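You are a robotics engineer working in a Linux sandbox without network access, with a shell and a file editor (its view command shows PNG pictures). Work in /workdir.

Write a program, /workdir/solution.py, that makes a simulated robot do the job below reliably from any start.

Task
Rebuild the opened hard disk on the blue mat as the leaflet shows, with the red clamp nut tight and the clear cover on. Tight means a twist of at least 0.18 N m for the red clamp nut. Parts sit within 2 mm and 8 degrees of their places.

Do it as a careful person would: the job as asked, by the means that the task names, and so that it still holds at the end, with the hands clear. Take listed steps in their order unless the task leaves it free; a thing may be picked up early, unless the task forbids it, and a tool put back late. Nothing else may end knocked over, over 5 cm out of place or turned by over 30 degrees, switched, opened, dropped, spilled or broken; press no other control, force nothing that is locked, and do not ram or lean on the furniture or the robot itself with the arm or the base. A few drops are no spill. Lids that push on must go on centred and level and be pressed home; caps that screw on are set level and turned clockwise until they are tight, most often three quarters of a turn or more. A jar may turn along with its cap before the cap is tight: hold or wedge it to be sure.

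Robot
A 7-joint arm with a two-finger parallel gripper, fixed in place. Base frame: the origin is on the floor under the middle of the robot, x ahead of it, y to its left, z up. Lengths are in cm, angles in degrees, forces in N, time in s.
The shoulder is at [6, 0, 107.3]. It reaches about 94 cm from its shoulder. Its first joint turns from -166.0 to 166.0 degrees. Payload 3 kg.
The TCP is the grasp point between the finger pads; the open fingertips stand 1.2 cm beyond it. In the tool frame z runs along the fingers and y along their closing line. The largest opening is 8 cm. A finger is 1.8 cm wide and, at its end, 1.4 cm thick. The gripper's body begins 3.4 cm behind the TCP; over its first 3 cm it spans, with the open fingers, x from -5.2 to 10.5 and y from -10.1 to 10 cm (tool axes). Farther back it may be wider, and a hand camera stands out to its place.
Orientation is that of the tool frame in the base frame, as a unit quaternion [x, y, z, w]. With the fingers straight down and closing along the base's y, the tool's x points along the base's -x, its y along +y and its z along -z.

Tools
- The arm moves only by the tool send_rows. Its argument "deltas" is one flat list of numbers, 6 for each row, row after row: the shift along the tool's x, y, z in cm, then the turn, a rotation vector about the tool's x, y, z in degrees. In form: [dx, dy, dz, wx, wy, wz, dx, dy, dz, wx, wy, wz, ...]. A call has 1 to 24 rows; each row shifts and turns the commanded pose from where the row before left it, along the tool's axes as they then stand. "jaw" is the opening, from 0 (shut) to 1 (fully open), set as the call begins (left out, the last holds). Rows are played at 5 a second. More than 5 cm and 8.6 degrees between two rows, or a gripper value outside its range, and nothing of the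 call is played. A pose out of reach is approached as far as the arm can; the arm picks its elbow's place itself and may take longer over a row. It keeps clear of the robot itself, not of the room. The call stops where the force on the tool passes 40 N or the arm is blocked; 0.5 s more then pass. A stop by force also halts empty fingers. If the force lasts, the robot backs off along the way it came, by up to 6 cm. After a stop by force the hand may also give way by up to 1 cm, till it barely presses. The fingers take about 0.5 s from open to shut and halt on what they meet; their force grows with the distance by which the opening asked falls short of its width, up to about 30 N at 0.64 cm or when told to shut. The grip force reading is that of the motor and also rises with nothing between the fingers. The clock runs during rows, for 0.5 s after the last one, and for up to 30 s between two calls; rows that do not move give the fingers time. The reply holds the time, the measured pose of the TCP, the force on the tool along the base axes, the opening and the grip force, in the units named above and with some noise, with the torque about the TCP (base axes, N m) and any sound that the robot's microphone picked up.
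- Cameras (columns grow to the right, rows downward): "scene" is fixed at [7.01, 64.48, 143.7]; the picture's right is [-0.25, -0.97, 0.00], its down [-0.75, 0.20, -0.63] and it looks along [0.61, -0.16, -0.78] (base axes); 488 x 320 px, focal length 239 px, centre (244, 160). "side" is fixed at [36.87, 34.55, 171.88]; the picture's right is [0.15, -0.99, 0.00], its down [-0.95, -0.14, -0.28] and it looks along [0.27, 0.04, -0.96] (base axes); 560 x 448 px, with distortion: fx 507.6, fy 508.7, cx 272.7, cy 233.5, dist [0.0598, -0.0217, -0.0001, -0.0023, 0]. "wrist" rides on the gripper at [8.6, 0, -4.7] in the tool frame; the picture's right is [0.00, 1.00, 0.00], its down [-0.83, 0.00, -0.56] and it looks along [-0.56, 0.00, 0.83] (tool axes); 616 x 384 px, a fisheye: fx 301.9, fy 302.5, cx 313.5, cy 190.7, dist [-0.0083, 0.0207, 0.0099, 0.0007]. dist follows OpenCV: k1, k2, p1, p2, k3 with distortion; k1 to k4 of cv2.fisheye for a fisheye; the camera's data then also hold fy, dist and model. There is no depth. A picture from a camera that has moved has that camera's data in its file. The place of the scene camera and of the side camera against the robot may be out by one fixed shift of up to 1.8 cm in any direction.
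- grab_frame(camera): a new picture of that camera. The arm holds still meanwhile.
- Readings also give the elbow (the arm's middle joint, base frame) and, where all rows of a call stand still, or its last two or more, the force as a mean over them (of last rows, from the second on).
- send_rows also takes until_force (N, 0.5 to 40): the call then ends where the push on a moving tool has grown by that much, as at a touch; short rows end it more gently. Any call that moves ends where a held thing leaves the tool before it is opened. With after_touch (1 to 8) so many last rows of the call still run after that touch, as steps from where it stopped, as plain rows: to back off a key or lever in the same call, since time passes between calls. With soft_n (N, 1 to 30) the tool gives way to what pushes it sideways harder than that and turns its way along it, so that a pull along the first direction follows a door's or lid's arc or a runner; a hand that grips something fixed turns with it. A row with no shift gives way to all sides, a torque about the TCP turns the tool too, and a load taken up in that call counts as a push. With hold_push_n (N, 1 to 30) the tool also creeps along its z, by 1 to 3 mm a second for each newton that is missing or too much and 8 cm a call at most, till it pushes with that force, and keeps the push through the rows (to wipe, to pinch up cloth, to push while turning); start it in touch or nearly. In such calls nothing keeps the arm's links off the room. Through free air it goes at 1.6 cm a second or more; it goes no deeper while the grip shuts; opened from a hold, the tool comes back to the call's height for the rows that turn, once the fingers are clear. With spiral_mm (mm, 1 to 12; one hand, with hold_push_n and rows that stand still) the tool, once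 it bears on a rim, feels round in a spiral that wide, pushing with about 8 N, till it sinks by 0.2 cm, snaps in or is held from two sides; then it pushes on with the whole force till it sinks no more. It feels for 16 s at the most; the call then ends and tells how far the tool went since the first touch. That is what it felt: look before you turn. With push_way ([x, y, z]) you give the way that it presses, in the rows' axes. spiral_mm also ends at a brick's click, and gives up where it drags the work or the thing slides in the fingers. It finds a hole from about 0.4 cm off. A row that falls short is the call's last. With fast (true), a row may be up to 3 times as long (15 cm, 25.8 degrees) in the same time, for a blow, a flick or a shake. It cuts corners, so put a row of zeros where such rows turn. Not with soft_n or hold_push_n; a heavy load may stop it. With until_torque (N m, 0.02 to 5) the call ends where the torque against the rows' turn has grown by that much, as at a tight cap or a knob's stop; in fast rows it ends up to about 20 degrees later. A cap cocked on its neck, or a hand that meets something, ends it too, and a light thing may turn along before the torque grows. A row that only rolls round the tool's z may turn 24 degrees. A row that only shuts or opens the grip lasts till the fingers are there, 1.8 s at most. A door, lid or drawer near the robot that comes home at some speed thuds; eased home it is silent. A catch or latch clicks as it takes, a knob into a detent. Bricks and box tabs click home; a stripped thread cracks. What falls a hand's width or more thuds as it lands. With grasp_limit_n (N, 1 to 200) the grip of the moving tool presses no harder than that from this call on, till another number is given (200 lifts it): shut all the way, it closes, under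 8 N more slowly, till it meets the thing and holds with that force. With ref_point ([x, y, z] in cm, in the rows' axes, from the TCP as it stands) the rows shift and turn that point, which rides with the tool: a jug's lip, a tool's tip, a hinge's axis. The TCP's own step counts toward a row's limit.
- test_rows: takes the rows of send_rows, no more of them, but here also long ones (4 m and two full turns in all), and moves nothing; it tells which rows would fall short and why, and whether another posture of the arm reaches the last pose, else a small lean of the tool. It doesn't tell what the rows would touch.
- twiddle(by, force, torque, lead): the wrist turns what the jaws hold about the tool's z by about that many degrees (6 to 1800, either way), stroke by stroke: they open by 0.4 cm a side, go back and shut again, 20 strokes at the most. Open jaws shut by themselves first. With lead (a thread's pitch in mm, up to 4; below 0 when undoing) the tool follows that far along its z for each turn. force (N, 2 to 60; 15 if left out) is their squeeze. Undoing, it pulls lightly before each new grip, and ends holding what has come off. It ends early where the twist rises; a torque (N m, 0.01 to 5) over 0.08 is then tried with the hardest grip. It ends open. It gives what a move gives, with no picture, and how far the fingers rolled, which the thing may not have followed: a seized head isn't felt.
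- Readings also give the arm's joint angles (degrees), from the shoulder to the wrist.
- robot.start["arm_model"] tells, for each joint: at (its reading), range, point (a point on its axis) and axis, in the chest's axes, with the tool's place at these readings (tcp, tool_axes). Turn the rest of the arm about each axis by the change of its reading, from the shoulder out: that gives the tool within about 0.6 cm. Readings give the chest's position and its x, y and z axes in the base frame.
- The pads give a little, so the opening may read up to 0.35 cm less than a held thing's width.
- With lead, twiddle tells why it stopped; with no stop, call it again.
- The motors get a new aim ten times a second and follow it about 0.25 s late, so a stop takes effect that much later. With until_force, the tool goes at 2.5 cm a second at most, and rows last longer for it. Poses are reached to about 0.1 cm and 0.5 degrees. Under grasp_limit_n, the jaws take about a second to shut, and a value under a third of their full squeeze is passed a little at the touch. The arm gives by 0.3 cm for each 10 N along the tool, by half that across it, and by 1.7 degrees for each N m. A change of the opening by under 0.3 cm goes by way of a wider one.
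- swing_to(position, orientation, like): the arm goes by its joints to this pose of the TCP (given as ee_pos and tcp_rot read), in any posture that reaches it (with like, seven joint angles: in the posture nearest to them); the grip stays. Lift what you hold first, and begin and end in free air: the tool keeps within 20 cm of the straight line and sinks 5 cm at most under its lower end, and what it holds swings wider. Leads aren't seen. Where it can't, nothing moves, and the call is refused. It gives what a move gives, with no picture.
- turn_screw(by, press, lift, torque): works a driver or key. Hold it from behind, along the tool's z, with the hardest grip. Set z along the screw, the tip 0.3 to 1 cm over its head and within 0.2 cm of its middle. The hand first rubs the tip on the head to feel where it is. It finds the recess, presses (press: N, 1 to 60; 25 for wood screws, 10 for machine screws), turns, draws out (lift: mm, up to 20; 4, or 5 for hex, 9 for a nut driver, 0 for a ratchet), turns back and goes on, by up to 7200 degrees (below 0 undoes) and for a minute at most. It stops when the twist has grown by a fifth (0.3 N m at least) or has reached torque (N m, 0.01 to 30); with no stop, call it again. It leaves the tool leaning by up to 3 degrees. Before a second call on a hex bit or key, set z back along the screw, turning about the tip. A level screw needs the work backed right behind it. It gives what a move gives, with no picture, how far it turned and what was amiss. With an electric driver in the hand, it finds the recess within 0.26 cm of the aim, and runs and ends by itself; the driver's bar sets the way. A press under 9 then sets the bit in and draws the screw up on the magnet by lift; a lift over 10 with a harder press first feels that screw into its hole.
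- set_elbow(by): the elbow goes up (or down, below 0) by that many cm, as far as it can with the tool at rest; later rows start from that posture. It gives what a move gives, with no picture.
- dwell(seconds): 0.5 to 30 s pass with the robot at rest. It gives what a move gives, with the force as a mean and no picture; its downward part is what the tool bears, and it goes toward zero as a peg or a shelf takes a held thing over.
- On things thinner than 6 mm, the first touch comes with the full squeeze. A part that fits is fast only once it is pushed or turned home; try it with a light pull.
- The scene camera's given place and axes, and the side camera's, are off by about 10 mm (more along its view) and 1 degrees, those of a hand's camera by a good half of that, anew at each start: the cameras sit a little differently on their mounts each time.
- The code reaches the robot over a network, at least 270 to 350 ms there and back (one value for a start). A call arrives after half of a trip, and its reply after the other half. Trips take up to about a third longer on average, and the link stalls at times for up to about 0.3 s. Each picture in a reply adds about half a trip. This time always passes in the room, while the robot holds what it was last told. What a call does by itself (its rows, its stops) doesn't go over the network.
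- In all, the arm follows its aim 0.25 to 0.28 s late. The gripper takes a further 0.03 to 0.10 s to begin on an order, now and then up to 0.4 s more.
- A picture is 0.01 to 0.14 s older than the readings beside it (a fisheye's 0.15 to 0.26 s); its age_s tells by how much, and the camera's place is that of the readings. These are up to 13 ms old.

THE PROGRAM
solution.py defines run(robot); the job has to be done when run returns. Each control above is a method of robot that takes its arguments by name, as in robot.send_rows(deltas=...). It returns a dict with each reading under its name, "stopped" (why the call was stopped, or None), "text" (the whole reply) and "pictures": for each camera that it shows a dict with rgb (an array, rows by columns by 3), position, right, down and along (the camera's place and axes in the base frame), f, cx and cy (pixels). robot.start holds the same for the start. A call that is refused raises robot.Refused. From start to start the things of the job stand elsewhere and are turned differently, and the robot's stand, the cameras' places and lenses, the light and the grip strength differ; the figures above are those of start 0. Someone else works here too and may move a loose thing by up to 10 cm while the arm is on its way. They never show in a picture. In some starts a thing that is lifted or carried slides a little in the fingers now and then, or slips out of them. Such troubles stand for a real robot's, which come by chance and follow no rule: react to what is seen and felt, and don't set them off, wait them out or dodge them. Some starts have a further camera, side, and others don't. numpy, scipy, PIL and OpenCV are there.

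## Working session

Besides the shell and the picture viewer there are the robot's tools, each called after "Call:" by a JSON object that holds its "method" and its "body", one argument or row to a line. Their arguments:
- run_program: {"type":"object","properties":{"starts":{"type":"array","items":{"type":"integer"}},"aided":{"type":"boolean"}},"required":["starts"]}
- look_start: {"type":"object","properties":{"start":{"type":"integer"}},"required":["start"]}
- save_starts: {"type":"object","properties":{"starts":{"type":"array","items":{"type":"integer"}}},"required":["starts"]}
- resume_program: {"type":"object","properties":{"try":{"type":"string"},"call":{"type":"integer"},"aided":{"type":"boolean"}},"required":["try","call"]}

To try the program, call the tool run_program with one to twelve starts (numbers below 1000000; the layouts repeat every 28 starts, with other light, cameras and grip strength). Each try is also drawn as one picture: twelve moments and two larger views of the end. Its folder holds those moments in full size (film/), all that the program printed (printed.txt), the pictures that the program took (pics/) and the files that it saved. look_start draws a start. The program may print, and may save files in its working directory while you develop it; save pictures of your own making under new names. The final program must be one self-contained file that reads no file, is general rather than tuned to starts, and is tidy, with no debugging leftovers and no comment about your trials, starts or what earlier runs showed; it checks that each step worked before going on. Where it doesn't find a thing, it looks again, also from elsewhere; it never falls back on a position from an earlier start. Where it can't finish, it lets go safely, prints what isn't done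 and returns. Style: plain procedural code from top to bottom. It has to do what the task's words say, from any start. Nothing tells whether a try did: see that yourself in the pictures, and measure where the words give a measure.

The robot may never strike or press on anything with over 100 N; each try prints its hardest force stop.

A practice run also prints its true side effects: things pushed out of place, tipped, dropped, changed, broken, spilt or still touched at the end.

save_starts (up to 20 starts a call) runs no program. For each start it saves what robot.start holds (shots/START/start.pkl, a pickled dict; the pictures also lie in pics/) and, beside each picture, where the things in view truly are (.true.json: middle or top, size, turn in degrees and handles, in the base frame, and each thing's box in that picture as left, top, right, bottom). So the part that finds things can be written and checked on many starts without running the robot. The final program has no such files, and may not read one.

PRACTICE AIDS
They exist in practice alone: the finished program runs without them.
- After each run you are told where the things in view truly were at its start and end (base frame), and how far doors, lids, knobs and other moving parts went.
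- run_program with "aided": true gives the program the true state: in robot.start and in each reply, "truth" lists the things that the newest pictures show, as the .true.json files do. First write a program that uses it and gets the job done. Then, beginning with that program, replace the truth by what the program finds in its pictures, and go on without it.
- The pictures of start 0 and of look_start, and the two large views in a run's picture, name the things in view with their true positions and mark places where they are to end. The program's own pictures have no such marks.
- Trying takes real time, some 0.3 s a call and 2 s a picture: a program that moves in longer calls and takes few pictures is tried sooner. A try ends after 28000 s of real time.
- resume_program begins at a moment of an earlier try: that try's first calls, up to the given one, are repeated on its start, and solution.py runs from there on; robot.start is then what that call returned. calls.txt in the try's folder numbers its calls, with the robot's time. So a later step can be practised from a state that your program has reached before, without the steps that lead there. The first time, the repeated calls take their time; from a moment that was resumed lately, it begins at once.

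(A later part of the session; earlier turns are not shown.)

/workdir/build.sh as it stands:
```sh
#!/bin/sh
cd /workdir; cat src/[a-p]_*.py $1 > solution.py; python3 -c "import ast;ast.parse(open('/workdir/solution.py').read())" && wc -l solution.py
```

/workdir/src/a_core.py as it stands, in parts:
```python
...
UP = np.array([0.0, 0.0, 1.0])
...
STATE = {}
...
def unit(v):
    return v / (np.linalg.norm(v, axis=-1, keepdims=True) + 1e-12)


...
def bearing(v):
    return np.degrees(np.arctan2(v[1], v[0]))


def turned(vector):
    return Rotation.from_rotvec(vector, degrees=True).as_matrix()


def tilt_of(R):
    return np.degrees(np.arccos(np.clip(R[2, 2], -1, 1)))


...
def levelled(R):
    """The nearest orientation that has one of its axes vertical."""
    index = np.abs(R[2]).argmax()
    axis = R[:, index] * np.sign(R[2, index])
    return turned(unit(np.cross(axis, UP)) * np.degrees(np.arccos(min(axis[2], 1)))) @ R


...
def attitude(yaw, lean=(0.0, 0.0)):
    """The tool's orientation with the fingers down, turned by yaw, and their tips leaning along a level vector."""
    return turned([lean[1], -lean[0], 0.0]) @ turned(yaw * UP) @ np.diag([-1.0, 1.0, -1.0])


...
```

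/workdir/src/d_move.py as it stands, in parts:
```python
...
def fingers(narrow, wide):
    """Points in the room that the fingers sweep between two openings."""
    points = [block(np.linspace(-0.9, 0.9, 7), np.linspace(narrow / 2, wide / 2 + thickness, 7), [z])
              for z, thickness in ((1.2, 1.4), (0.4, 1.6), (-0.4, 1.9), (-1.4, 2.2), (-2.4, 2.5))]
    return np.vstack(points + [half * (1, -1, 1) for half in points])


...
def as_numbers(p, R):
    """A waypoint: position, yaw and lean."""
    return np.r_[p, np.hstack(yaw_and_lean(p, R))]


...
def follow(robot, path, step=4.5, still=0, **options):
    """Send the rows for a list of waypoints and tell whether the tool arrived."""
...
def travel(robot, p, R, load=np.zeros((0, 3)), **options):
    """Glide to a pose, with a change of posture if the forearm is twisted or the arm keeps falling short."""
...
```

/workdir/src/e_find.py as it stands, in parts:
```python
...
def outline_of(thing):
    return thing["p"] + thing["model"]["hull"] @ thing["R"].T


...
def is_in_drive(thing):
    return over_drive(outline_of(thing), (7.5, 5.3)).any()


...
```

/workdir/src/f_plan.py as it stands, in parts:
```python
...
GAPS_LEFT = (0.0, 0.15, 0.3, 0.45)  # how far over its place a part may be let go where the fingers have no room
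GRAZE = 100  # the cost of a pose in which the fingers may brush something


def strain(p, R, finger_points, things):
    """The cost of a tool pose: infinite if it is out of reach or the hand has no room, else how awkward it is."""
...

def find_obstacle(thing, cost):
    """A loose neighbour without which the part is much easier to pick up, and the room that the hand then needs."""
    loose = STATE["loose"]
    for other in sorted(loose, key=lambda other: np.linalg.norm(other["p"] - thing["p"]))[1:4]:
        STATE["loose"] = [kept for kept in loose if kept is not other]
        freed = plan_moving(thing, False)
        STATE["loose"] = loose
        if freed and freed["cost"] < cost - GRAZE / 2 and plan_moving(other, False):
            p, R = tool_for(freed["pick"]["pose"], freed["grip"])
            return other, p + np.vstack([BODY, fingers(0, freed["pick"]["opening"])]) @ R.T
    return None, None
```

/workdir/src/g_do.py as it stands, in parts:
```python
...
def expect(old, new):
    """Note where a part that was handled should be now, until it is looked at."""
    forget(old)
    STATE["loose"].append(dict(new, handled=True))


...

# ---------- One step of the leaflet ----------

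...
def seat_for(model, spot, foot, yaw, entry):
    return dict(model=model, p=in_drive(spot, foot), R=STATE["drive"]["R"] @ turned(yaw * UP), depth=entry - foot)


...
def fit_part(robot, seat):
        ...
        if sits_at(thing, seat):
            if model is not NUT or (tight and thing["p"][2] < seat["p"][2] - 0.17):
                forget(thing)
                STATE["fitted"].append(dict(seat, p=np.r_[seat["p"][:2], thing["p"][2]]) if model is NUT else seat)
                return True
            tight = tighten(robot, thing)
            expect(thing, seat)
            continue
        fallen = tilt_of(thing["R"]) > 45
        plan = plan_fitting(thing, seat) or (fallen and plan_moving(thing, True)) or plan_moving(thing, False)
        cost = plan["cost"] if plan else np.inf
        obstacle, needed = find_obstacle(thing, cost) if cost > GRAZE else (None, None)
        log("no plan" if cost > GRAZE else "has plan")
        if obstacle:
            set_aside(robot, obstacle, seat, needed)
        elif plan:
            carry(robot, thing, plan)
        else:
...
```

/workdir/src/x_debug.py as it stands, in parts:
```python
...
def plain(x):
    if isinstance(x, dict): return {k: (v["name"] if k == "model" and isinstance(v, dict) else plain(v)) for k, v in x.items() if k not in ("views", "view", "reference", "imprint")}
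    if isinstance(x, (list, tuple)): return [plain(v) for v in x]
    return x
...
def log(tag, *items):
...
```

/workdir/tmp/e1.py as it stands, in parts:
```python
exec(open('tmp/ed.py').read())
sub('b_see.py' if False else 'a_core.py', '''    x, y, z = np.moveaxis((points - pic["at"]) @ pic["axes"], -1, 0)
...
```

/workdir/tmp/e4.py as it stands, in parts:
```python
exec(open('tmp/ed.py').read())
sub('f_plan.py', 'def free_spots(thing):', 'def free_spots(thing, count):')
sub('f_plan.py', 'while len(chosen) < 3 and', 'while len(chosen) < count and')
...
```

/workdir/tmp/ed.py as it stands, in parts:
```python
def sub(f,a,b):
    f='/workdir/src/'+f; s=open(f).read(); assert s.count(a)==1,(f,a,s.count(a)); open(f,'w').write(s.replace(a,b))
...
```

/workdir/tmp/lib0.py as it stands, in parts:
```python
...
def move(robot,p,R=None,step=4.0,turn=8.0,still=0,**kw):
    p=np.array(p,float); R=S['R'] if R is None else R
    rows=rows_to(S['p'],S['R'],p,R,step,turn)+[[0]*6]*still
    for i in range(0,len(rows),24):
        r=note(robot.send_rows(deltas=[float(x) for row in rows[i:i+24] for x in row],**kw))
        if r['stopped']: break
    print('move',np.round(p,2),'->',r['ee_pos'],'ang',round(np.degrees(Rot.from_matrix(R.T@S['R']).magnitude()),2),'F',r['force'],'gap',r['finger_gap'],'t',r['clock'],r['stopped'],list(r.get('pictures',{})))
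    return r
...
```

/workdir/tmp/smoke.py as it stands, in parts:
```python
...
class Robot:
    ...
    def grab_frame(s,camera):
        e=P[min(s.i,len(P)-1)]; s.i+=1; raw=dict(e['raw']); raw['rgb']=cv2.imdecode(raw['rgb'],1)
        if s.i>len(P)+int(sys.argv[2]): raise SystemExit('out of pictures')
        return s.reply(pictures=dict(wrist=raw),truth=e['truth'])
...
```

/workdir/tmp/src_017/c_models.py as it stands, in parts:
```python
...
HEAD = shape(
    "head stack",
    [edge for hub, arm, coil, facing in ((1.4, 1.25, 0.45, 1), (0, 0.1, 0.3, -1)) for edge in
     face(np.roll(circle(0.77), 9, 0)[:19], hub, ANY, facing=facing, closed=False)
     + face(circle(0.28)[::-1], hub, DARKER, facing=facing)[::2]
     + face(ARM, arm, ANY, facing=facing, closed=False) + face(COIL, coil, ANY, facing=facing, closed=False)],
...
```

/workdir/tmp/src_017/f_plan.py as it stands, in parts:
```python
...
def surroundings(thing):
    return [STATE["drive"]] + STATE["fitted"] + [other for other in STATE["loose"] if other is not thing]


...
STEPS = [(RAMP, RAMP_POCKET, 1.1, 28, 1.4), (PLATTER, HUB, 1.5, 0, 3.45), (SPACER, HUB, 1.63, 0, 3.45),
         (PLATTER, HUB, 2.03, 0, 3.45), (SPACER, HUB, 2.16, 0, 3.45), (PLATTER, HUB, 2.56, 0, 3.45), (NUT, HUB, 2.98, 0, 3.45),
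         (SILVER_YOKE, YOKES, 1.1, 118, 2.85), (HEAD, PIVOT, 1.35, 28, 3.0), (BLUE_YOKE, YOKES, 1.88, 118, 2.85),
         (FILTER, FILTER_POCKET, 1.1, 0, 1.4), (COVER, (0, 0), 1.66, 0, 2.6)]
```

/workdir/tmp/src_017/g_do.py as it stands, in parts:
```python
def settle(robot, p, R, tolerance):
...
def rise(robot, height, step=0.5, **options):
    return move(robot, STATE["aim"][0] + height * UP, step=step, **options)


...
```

View /workdir/tmp/m.png

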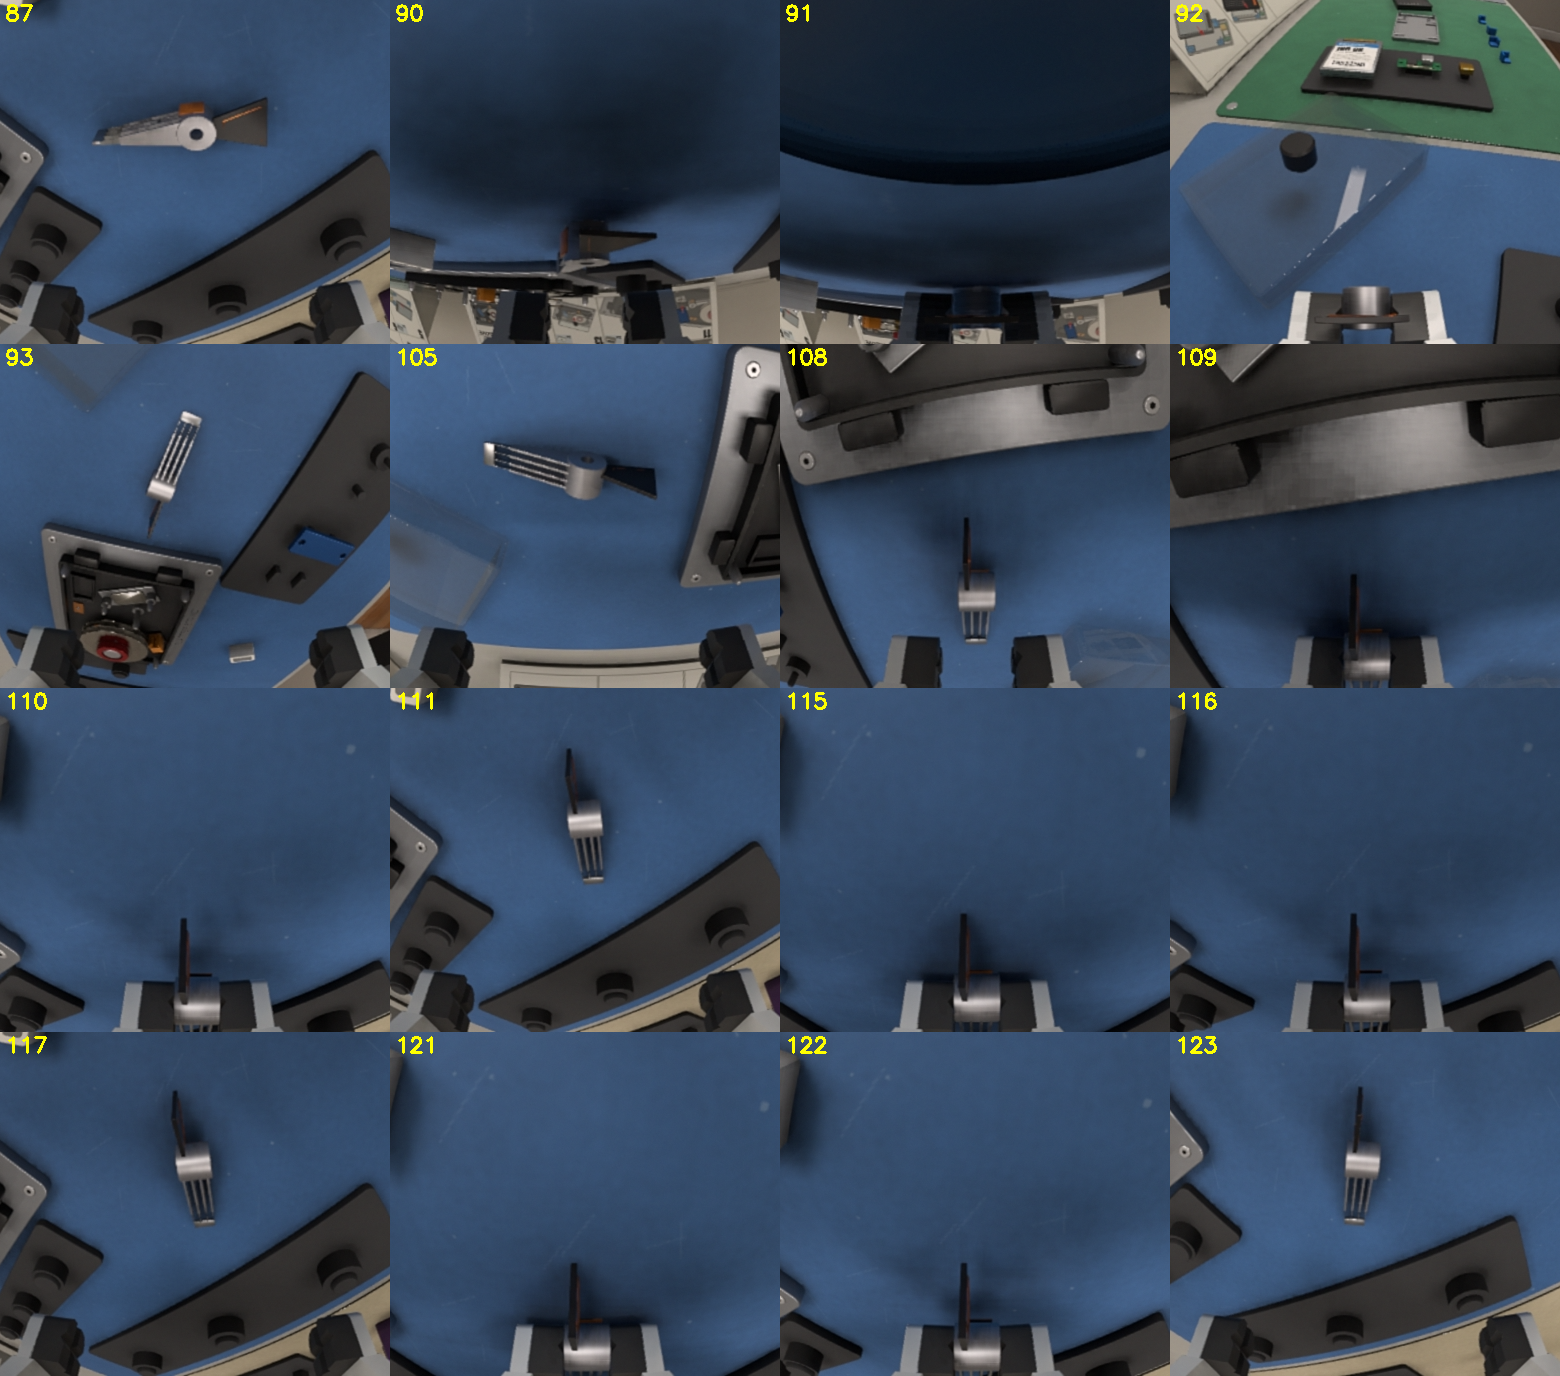

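```bash
cd /workdir && cp -r src tmp/src_039 && python3 - <<'E'
exec(open('tmp/ed.py').read())
sub('f_plan.py','''def find_obstacle(thing, cost):''','''def plan_rolling(thing):
    """The arc along which one finger rolls a part from its side onto its foot, or None."""
    if abs(thing["R"][2, 2]) > 0.5 or is_in_drive(thing):
        return None
    top = unit(thing["R"][:, 2] * (1, 1, 0))
    rim, hinge = np.r_[thing["p"][:2], outline_of(thing)[:, 2].min()], np.cross(top, UP)
    touch = thing["model"]["height"] * top + UP
    arc = [touch + 0.7 * top] + [turned(angle * hinge) @ touch for angle in range(0, 71, 10)]
    arc = [rim + point + 1.2 * UP - (ROLLING_JAW / 2 + 0.15) * top for point in arc]
    options = [(max(strain(p, R, fingers(ROLLING_JAW, ROLLING_JAW), surroundings(thing)) for p in arc), R)
               for R in (attitude(bearing(hinge)), attitude(bearing(-hinge)))]
    cost, R = min(options, key=lambda option: option[0])
    upright = dict(thing, p=rim - (thing["p"] - rim)[2] * top, R=levelled(turned(90 * hinge) @ thing["R"]))
    return dict(arc=arc, R=R, pose=upright) if cost < GRAZE else None


def find_obstacle(thing, cost):''')
sub('f_plan.py','''GRAZE = 100  # the cost of a pose in which the fingers may brush something
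''','''GRAZE = 100  # the cost of a pose in which the fingers may brush something
ROLLING_JAW = 4.0  # the opening that leaves a part room to roll over between the fingers
''')
sub('g_do.py','''# ---------- One step of the leaflet ----------''','''def roll_upright(robot, thing, rolling):
    """Set a finger behind a part that lies on its side and roll it over."""
    arc, R = rolling["arc"], rolling["R"]
    log("rolling", arc[0])
    if travel(robot, arc[0] + 2.5 * UP, R, jaw=ROLLING_JAW / 8) and move(robot, arc[0], R, step=0.5, until_force=6):
        settle(robot, arc[0], R, 0.08)
        follow(robot, [as_numbers(p, R) for p in arc[1:]], step=0.2, until_force=6)
        expect(thing, rolling["pose"])
    rise(robot, 2)


# ---------- One step of the leaflet ----------''')
sub('g_do.py','''        fallen = tilt_of(thing["R"]) > 45
''','''        rolling = model is HEAD and plan_rolling(thing)
        if rolling:
            roll_upright(robot, thing, rolling)
            continue
        fallen = tilt_of(thing["R"]) > 45
''')
E
cat > src/x_resume.py <<'E'

_spot_parts = spot_parts
def spot_parts(views, near=None):
    if not STATE["fitted"]:
        STATE["fitted"] = [seat_for(*s) for s in ALL[:8]]; STATE["fitted"][6]["p"][2] -= 0.28
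    _spot_parts(views, near)
ALL = STEPS; STEPS = STEPS[8:9]
E
./build.sh "src/x_debug.py src/x_resume.py"; grep -h -A4 "plan head  MOVE.*tilt [67]" runs/*/log.txt | grep -c "plan head"; for f in runs/*/log.txt; do grep -H -A14 "plan head  MOVE.*tilt [67]" $f | grep "plan head  MOVE.*tilt [67]\|inspected" | cut -c1-190; done | tail -50
```

```text
1673 solution.py
14
runs/016_start97/log.txt:662 #289 p88 head sta: plan head  MOVE -23.1(5.7 0.3 1.4) w1.6 L0.15 lean 24/80 tilt 74 
runs/016_start97/log.txt-714 #316 p94 head sta: inspected q 0.32*0.70 d [-0.00 -1.88 -0.11] r [-12 -14 -19] out of reach, approached as far as the arm can: row 2 (row 2: joint 5, 6 at its en
runs/016_start97/log.txt-761 #334 p103 head sta: inspected q 0.88*0.96 d [0.04 0.03 0.07] r [0 0 -0] out of reach, approached as far as the arm can: row 3 (row 3: joint 5, 6 at its end (1 is
runs/016_start97/log.txt-773 #341 p106 head sta: inspected q 0.77*0.99 d [0.05 -0.06 0.02] r [0 -0 1] out of reach, approached as far as the arm can: row 3 (row 3: joint 5, 6 at its end (1 i
runs/016_start97/log.txt-784 #348 p109 head sta: inspected q 0.81*0.99 d [-0.06 0.03 -0.06] r [-0 0 -0] out of reach, approached as far as the arm can: row 3 (row 3: joint 5, 6 at its end (1
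runs/016_start97/log.txt-795 #355 p112 head sta: inspected q 0.79*0.98 d [0.01 -0.00 -0.00] r [-0 -0 0] out of reach, approached as far as the arm can: row 3 (row 3: joint 5, 6 at its end (1
runs/017_start125/log.txt:663 #302 p94 head sta: plan head  MOVE -23.7(5.6 0.5 0.5) w1.6 L0.00 lean 24/81 tilt 74 
runs/017_start125/log.txt-719 #329 p100 head sta: inspected q 0.25*0.39 d [-0.05 -1.76 -0.01] r [161 -3 23] 
runs/017_start125/log.txt-781 #347 p109 head sta: inspected q 0.79*0.91 d [0.01 0.02 0.02] r [-0 -0 -0] 
runs/030_start237/log.txt:685 #304 p101 head sta: plan head  MOVE -20.5(7.4 0.3 3.9) w1.6 L0.15 lean 24/80 tilt 74 
runs/030_start237/log.txt-730 #328 p107 head sta: inspected q 0.09*0.01 TRUE [3.4 -1.5 -2.4] z 75.9 tilt 0/90 d [0.02 -1.53 -0.05] r [-11 -15 -19] 
runs/030_start237/log.txt-785 #352 p119 head sta: inspected q 0.78*0.87 d [0.00 0.01 -0.00] r [-0 0 -0] 
runs/030_start237/log.txt-828 #377 p127 blue yok: inspected q 0.87*0.95 d [-0.02 -0.01 0.05] r [0 0 0] 
runs/035_start293/log.txt:886 #434 p121 head sta: plan head  MOVE -22.0(7.3 0.5 1.6) w1.6 L0.00 lean 24/81 tilt 73 
runs/035_start293/log.txt-930 #458 p127 head sta: inspected q 0.14*0.12 TRUE [-0.8 2.5 -2.6] z 75.9 tilt 0/90 d [-0.01 -1.39 -0.05] r [-13 -16 -2] 
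runs/035_start293/log.txt-992 #482 p139 head sta: inspected q 0.82*0.94 d [-0.00 -0.00 -0.00] r [0 0 -0] 
runs/035_start293/log.txt-1020 #498 p144 head sta: inspected q 0.32*0.37 TRUE [0.2 2.5 0.5] z 77.6 tilt 0/0 d [0.52 1.23 0.79] r [-0 0 -13] 
runs/035_start302/log.txt:1117 #505 p168 head sta: plan head  MOVE -22.2(7.5 0.1 2.3) w1.6 L0.15 lean 24/81 tilt 73 
runs/035_start302/log.txt-1133 #513 p172 head sta: inspected q 0.75*0.85 TRUE [-0.0 -0.0 0.1] z 75.9 tilt 180/180 d [0.01 0.03 -0.01] r [0 0 -0] 
runs/035_start302/log.txt:1133 #513 p172 head sta: plan head  MOVE -21.5(7.4 0.6 2.6) w1.6 L0.15 lean 24/80 tilt 73 
runs/035_start302/log.txt-1151 #521 p176 head sta: inspected q 0.77*0.81 TRUE [-0.1 -0.0 0.1] z 75.9 tilt 180/180 d [0.02 0.01 0.00] r [-0 0 0] 
runs/035_start302/log.txt:1151 #521 p176 head sta: plan head  MOVE -19.0(7.5 3.3 2.3) w1.6 L0.15 lean 24/81 tilt 73 
runs/035_start302/log.txt-1168 #529 p180 head sta: inspected q 0.77*0.84 TRUE [-0.0 -0.0 0.1] z 75.9 tilt 180/180 d [-0.02 -0.01 -0.00] r [0 -0 -0] 
runs/035_start302/log.txt:1168 #529 p180 head sta: plan head  MOVE -18.3(7.4 3.8 2.6) w1.6 L0.15 lean 24/81 tilt 73 
runs/035_start302/log.txt-1186 #537 p184 head sta: inspected q 0.78*0.82 TRUE [-0.0 -0.0 0.1] z 75.9 tilt 180/180 d [-0.01 -0.01 -0.00] r [0 0 0] 
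runs/035_start302/log.txt:1186 #537 p184 head sta: plan head  MOVE -15.8(7.5 6.5 2.3) w1.6 L0.15 lean 24/81 tilt 73 
runs/035_start302/log.txt-1206 #545 p188 head sta: inspected q 0.74*0.89 TRUE [-0.0 -0.0 0.1] z 75.9 tilt 180/180 d [-0.00 0.00 0.00] r [0 0 0] 
runs/035_start302/log.txt:1206 #545 p188 head sta: plan head  MOVE -15.0(7.4 7.0 2.6) w1.6 L0.15 lean 24/80 tilt 74 
runs/035_start302/log.txt-1222 #553 p192 head sta: inspected q 0.79*0.83 TRUE [-0.0 -0.0 0.1] z 75.9 tilt 180/180 d [0.03 -0.01 0.01] r [-0 -0 -0] 
runs/035_start302/log.txt:1222 #553 p192 head sta: plan head  MOVE -12.6(7.5 9.7 2.3) w1.6 L0.15 lean 24/81 tilt 74 
runs/035_start302/log.txt-1243 #561 p196 head sta: inspected q 0.71*0.89 TRUE [-0.0 -0.0 0.1] z 75.9 tilt 180/180 d [-0.02 0.02 -0.01] r [0 0 0] 
runs/035_start302/log.txt:1243 #561 p196 head sta: plan head  MOVE -11.8(7.4 10.2 2.6) w1.6 L0.15 lean 24/80 tilt 74 
runs/035_start302/log.txt-1259 #569 p200 head sta: inspected q 0.80*0.81 TRUE [-0.0 -0.0 0.1] z 75.9 tilt 180/180 d [0.01 -0.00 -0.00] r [-0 -0 -0] 
runs/035_start302/log.txt:1259 #569 p200 head sta: plan head  MOVE -9.4(7.5 12.9 2.3) w1.6 L0.15 lean 24/81 tilt 74 
runs/035_start302/log.txt-1281 #577 p204 head sta: inspected q 0.78*0.86 TRUE [-0.0 -0.0 0.1] z 75.9 tilt 180/180 d [0.00 -0.01 0.00] r [0 0 0] 
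runs/035_start302/log.txt:1281 #577 p204 head sta: plan head  MOVE -8.6(7.4 13.5 2.6) w1.6 L0.15 lean 24/81 tilt 74 
```

Call:
{"method": "resume_program", "body": {
  "try": "039_start377",
  "call": 297,
  "aided": true
}}

```text
start 377: the program ran to its end; ended at 644 s after 1 calls; force stops 0; side effects: none; picture: runs/040_start377/film.png
truly, at the start (base frame, cm): platter middle [43.7, 62.7, 77.3], turned -45.0 degrees; spacer ring middle [56.0, 58.3, 77.2], turned -41.0 degrees; platter middle [36.9, 56.0, 77.3], turned -45.0 degrees; spacer ring middle [52.2, 53.8, 77.2], turned -41.0 degrees; platter middle [30.2, 49.4, 77.3], turned -45.0 degrees; orange head ramp middle [51.2, 17.3, 75.9], turned 154.0 degrees; silver magnet yoke middle [56.0, 26.6, 77.1], turned -53.0 degrees; head stack middle [67.2, 35.0, 75.9], turned 51.0 degrees; blue magnet yoke middle [58.5, 23.2, 76.9], turned -53.0 degrees; white air filter middle [45.6, 34.8, 76.0], turned -109.0 degrees; clear service cover middle [79.8, 24.4, 77.3], turned 103.0 degrees; red clamp nut middle [48.3, 49.4, 77.4], turned -41.0 degrees; platter board middle [36.9, 56.0, 76.4], turned -45.0 degrees; purple cache battery middle [19.4, 60.5, 77.3], turned -57.0 degrees; orange boot stick middle [27.1, 69.7, 78.2], turned -45.0 degrees; black fan middle [13.8, 66.1, 78.2], turned -35.0 degrees
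truly, at the end (base frame, cm): platter middle [55.8, 43.5, 77.8], turned 19.0 degrees; spacer ring middle [55.8, 43.5, 77.6], turned 50.0 degrees; platter middle [55.8, 43.5, 77.3], turned -88.0 degrees; spacer ring middle [55.8, 43.5, 77.0], turned -53.0 degrees; platter middle [55.8, 43.5, 76.8], turned -62.0 degrees; orange head ramp middle [53.9, 39.9, 77.0], turned -17.0 degrees; silver magnet yoke middle [60.5, 37.9, 76.8], turned -17.0 degrees; head stack middle [67.8, 29.5, 75.9], turned 126.0 degrees; blue magnet yoke middle [58.5, 23.2, 76.9], turned -53.0 degrees; white air filter middle [45.6, 34.8, 76.0], turned -109.0 degrees; clear service cover middle [79.8, 24.4, 77.3], turned 103.0 degrees; red clamp nut middle [55.8, 43.5, 78.3], turned -91.0 degrees; parts board middle [59.5, 21.9, 76.4], turned -53.0 degrees; green bridge board middle [86.5, 7.6, 77.0], turned -45.0 degrees; brass chip shield middle [82.9, 4.1, 76.9], turned -45.0 degrees; small bare drive middle [91.4, 12.6, 77.0], turned -45.0 degrees
The work was broken off: error("OpenCV(4.12.0) :-1: error: (-5:Bad argument) in function 'morphologyEx'\n> Overload resolution failed:\n>  - src is not a numpy array, neither a scalar\n>  - Expected Ptr<cv::UMat> for argument 'src'\n")
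Not fitted: head stack
real 714 clock 643.4
```

```bash
cd /workdir && cat >> src/x_resume.py <<'E'
_find_workplace = find_workplace
def find_workplace(robot):
    rise(robot, 14, 3)
    move(robot, np.array([40.5, 23.4, 100.0]), attitude(30))
    robot.start = dict(robot.start, pictures={c: robot.grab_frame(camera=c)["pictures"][c] for c in ("scene", "wrist")})
    ok = _find_workplace(robot)
    pickle.dump(plain({k: v for k, v in STATE.items() if k != "reply"}), open("state.pkl", "wb"))
    return ok
E
./build.sh "src/x_debug.py src/x_resume.py"
```

```text
1681 solution.py
```

Call:
{"method": "resume_program", "body": {
  "try": "039_start377",
  "call": 297,
  "aided": true
}}

```text
start 377: the program ran to its end; ended at 969 s after 111 calls; force stops 0; side effects: none; picture: runs/041_start377/film.png
truly, at the start (base frame, cm): platter middle [43.7, 62.7, 77.3], turned -45.0 degrees; spacer ring middle [56.0, 58.3, 77.2], turned -41.0 degrees; platter middle [36.9, 56.0, 77.3], turned -45.0 degrees; spacer ring middle [52.2, 53.8, 77.2], turned -41.0 degrees; platter middle [30.2, 49.4, 77.3], turned -45.0 degrees; orange head ramp middle [51.2, 17.3, 75.9], turned 154.0 degrees; silver magnet yoke middle [56.0, 26.6, 77.1], turned -53.0 degrees; head stack middle [67.2, 35.0, 75.9], turned 51.0 degrees; blue magnet yoke middle [58.5, 23.2, 76.9], turned -53.0 degrees; white air filter middle [45.6, 34.8, 76.0], turned -109.0 degrees; clear service cover middle [79.8, 24.4, 77.3], turned 103.0 degrees; red clamp nut middle [48.3, 49.4, 77.4], turned -41.0 degrees; platter board middle [36.9, 56.0, 76.4], turned -45.0 degrees; purple cache battery middle [19.4, 60.5, 77.3], turned -57.0 degrees; orange boot stick middle [27.1, 69.7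, 78.2], turned -45.0 degrees; black fan middle [13.8, 66.1, 78.2], turned -35.0 degrees
truly, at the end (base frame, cm): platter middle [55.8, 43.5, 77.8], turned 19.0 degrees; platter middle [55.8, 43.5, 77.3], turned -88.0 degrees; platter middle [55.8, 43.5, 76.8], turned -62.0 degrees; orange head ramp middle [53.9, 39.9, 77.0], turned -17.0 degrees; silver magnet yoke middle [60.5, 37.9, 76.8], turned -17.0 degrees; head stack middle [57.7, 38.8, 77.3], turned -16.0 degrees; blue magnet yoke middle [58.5, 23.2, 76.9], turned -53.0 degrees; white air filter middle [45.6, 34.8, 76.0], turned -109.0 degrees; clear service cover middle [79.8, 24.4, 77.3], turned 103.0 degrees; red clamp nut middle [55.8, 43.5, 78.3], turned -91.0 degrees; ring board middle [52.2, 53.8, 76.2], turned -41.0 degrees; parts board middle [59.5, 21.9, 76.4], turned -53.0 degrees; leaflet middle [79.4, 60.7, 88.3], turned -46.0 degrees; platter board middle [36.9, 56.0, 76.4], turned -45.0 degrees; white dust filter middle [33.7, 73.1, 78.8], turned -45.0 degrees
All parts are fitted, the nut is tight and the cover is on.
real 408 clock 968.8
```

```bash
cd /workdir; cut -c1-200 runs/041_start377/log.txt
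```

```text
700 #32 p13 None: found 3 
750 #44 p19 head sta: searched 12 
791 #50 p22 head sta: inspected q 0.39*0.93 TRUE [17.8 -15.2 -0.3] z 75.9 tilt 90/89 d [1.28 -0.21 -1.22] r [-179 -7 -14] 
814 #62 p28 head sta: searched 11 
864 #74 p34 head sta: searched 12 
905 #80 p37 head sta: inspected q 0.79*0.94 TRUE [-0.0 -0.0 0.1] z 75.9 tilt 90/90 d [-0.02 -0.02 -0.02] r [1 1 0] 
905 #80 p37 head sta: rolling [66.72 29.80 77.22] 
928 #91 p40 head sta: inspected q 0.79*0.94 d [0.02 -0.44 0.16] r [-0 -0 6] 
928 #91 p40 head sta: has plan  
928 #91 p40 head sta: plan head  fit 2.3(0.0 0.2 2.1) w1.6 L0.00 lean 0/0 tilt 0 
933 #93 p41 head sta: hover q 0.71*0.79 d [0.06 -0.01 -0.00] r [-0 0 0] 
938 #97 p42 head sta: gripped TRUE [-0.00 -0.01 -0.02] tilt -0 gap 1.53 F [-0.0 0.1 -0.0] 
948 #101 p43 head sta: carried still 0.72 slid 0.72 n 33 [-0.00 0.00 -0.01] TRUE [-0.10 -0.05 -0.05] tilt -0 gap 1.53 F [-0.1 0.2 -0.1] 
956 #104 p43 head sta: lowered [0.00 0.03 -1.90] 0.05 gap 1.53 F [0.3 0.1 0.2] 
966 #110 p45 head sta: seated q 0.76*0.88 d [-0.02 -0.03 0.03] r [-0 -0 1] 
```

```bash
cd /workdir && cat tmp/t33.py; echo ------; cat tmp/t69.py; echo -----; cat tmp/t63.py; nproc
```

```text
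exec(open('/workdir/tmp/env.py').read())
exec(open('/workdir/src/x_debug.py').read().split('def log(')[0].replace('import pickle, time',''))
def state_at(L,tag='no plan',k=-1):
    e=[e for e in L if e.get('tag')==tag][k]; STATE['loose']=e['loose']; STATE['fitted']=e['fitted']; STATE['failed']=[]
def plan_for(thing,seat): return plan_fitting(thing, seat) or (tilt_of(thing["R"]) > 45 and plan_moving(thing, True)) or plan_moving(thing, False)
if __name__=='__main__':
  for run,n in (('018_start145',0),('018_start147',4)):
    L=runlog(run); state_at(L); th=STATE['loose'][-1]; t0=time.time(); pl=plan_for(th,seat_for(*STEPS[n])); print(run,pl and show_plan(pl),time.time()-t0)
  L=runlog('018_start150'); state_at(L); STATE['loose'].pop(); P=pics(L); V=[pic(p) for p in P[105:114]]
  mat=STATE['mat']; t0=time.time()
  space = evidence(V, mat["p"], mat["yaw"], 72, 46, mat["p"][2] + np.arange(-0.3, 4.7, 0.3), 0.2)
  for th in (False,True):
    G=search(SILVER_YOKE, space, orientations(SILVER_YOKE, th), mat["p"][2] + np.array([-0.1, 3.7]), 9); print(time.time()-t0)
    for g in G:
        m=measure(g,V); print(middle_of(g),'%.0f %.2f'%(tilt_of(g['R']),g['score']),'->',middle_of(m),'%.0f %.2f*%.2f %.0f'%(tilt_of(m['R']),m['support'],m['colour'],m['surplus']),is_sure(m))
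  print(time.time()-t0)
------
exec(open('/workdir/tmp/t33.py').read().split("if __name__")[0])
L=runlog('035_start280'); P=pics(L); mat=STATE['mat']
e=[e for e in L if e.get('tag')=='searched' and e['step']=='silver yoke'][0]; STATE['fitted']=e['fitted']
V=[pic(p) for p in P[163:172]]; tc=np.array([68.0,35.7,75.8])
for region in ((mat["p"], mat["yaw"], 72, 46),(np.array([63.98,35.95,76]),mat['yaw'],26,26)):
  space = evidence(V, *region, mat["p"][2] + np.arange(-0.3, 4.7, 0.3), 0.2)
  for turns in orientations(SILVER_YOKE):
    G=search(SILVER_YOKE, space, turns, mat["p"][2] + np.array([-0.1, 3.7]), 9); print(len(turns))
    for g in G:
        m=measure(g,V); print('  ',middle_of(g),'%.0f %.2f'%(tilt_of(g['R']),g['score']),'->',middle_of(m),'%.0f %.2f*%.2f %.0f'%(tilt_of(m['R']),m['support'],m['colour'],m['surplus']),is_sure(m),'***' if np.linalg.norm(middle_of(m)-tc)<1.5 else '')
ims=[overlay(v,None,tc,None,size=100) for v in V]
fp=[e for e in L if e.get('tag')=='inspected' and e['step']=='silver yoke'][2]['items'][0]
ims+=[overlay(pic(P[k]),SILVER_YOKE,fp['p'],fp['R'],size=100) for k in (172,173,174)]
save('tmp/a.png',tile(ims,4))
-----
# re-run logged searches: python3 tmp/t63.py tag run...
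exec(open('/workdir/tmp/t53.py').read().split("\nif __name__")[0])
def score(V):
    T={}
    for v in V:
        for t in v['truth'] or []: T[(t['name'],tuple(t['centre']))]=t
    out=[]
    for th in STATE['loose']:
        n=th['model']['name']; ts=[t for t in T.values() if t['name']==TRUTH.get(n,n)]
        t=min(ts,key=lambda t:np.linalg.norm(err(th,t))) if ts else None
        if t is None or np.linalg.norm(err(th,t))>0.45 or abs(t['tilt']-tilt_of(th['R']))>12 and th['model']['period']: out.append('BAD %s %s'%(n,t and brief(th,t)))
    for m in PARTS:
        k=sum(o['model'] is m for o in STATE['loose']+STATE['fitted'])
        if k<m['count']: out.append('MISSING %s %s'%(m['name'],[(t['centre'],t['tilt']) for t in T.values() if t['name']==TRUTH.get(m['name'],m['name'])]))
    return out
if __name__=='__main__':
  for run in sys.argv[2:]:
    L=runlog(run); seen=[]; guess=None; first=True
    for e in L:
        if 'raw' in e: seen.append(e)
        elif e['tag']=='inspected': guess=e['items'][1]
        elif e['tag']=='plan': first=True; loose=e['loose']
        elif e['tag']==sys.argv[1] and first:
            t0=time.time(); first=False
            STATE.pop('bare at first',None)
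            if e['tag']=='found': V=[pic(p) for p in seen[-14:]]; STATE['loose']=[]; STATE['fitted']=[]; spot_parts(V)
            else:
                mat=STATE['mat']; STATE['bare at first']=evidence([pic(p) for p in seen[:14]],mat['p'],mat['yaw'],72,46,mat['p'][2]+np.array([0.3]),0.2)['channels'][BLUE,0]; t0=time.time()
                V=[pic(p) for p in seen[-9:]]; STATE['fitted']=e['fitted']
                STATE['loose']=[o for o in e['loose'] if o['model']['name']!=e['step']]; spot_parts(V,guess and middle_of(guess))
            print(run[-3:],len(seen),e['step'],'was',e['items'],'%.0fs'%(time.time()-t0),score(V),flush=True)
2
```

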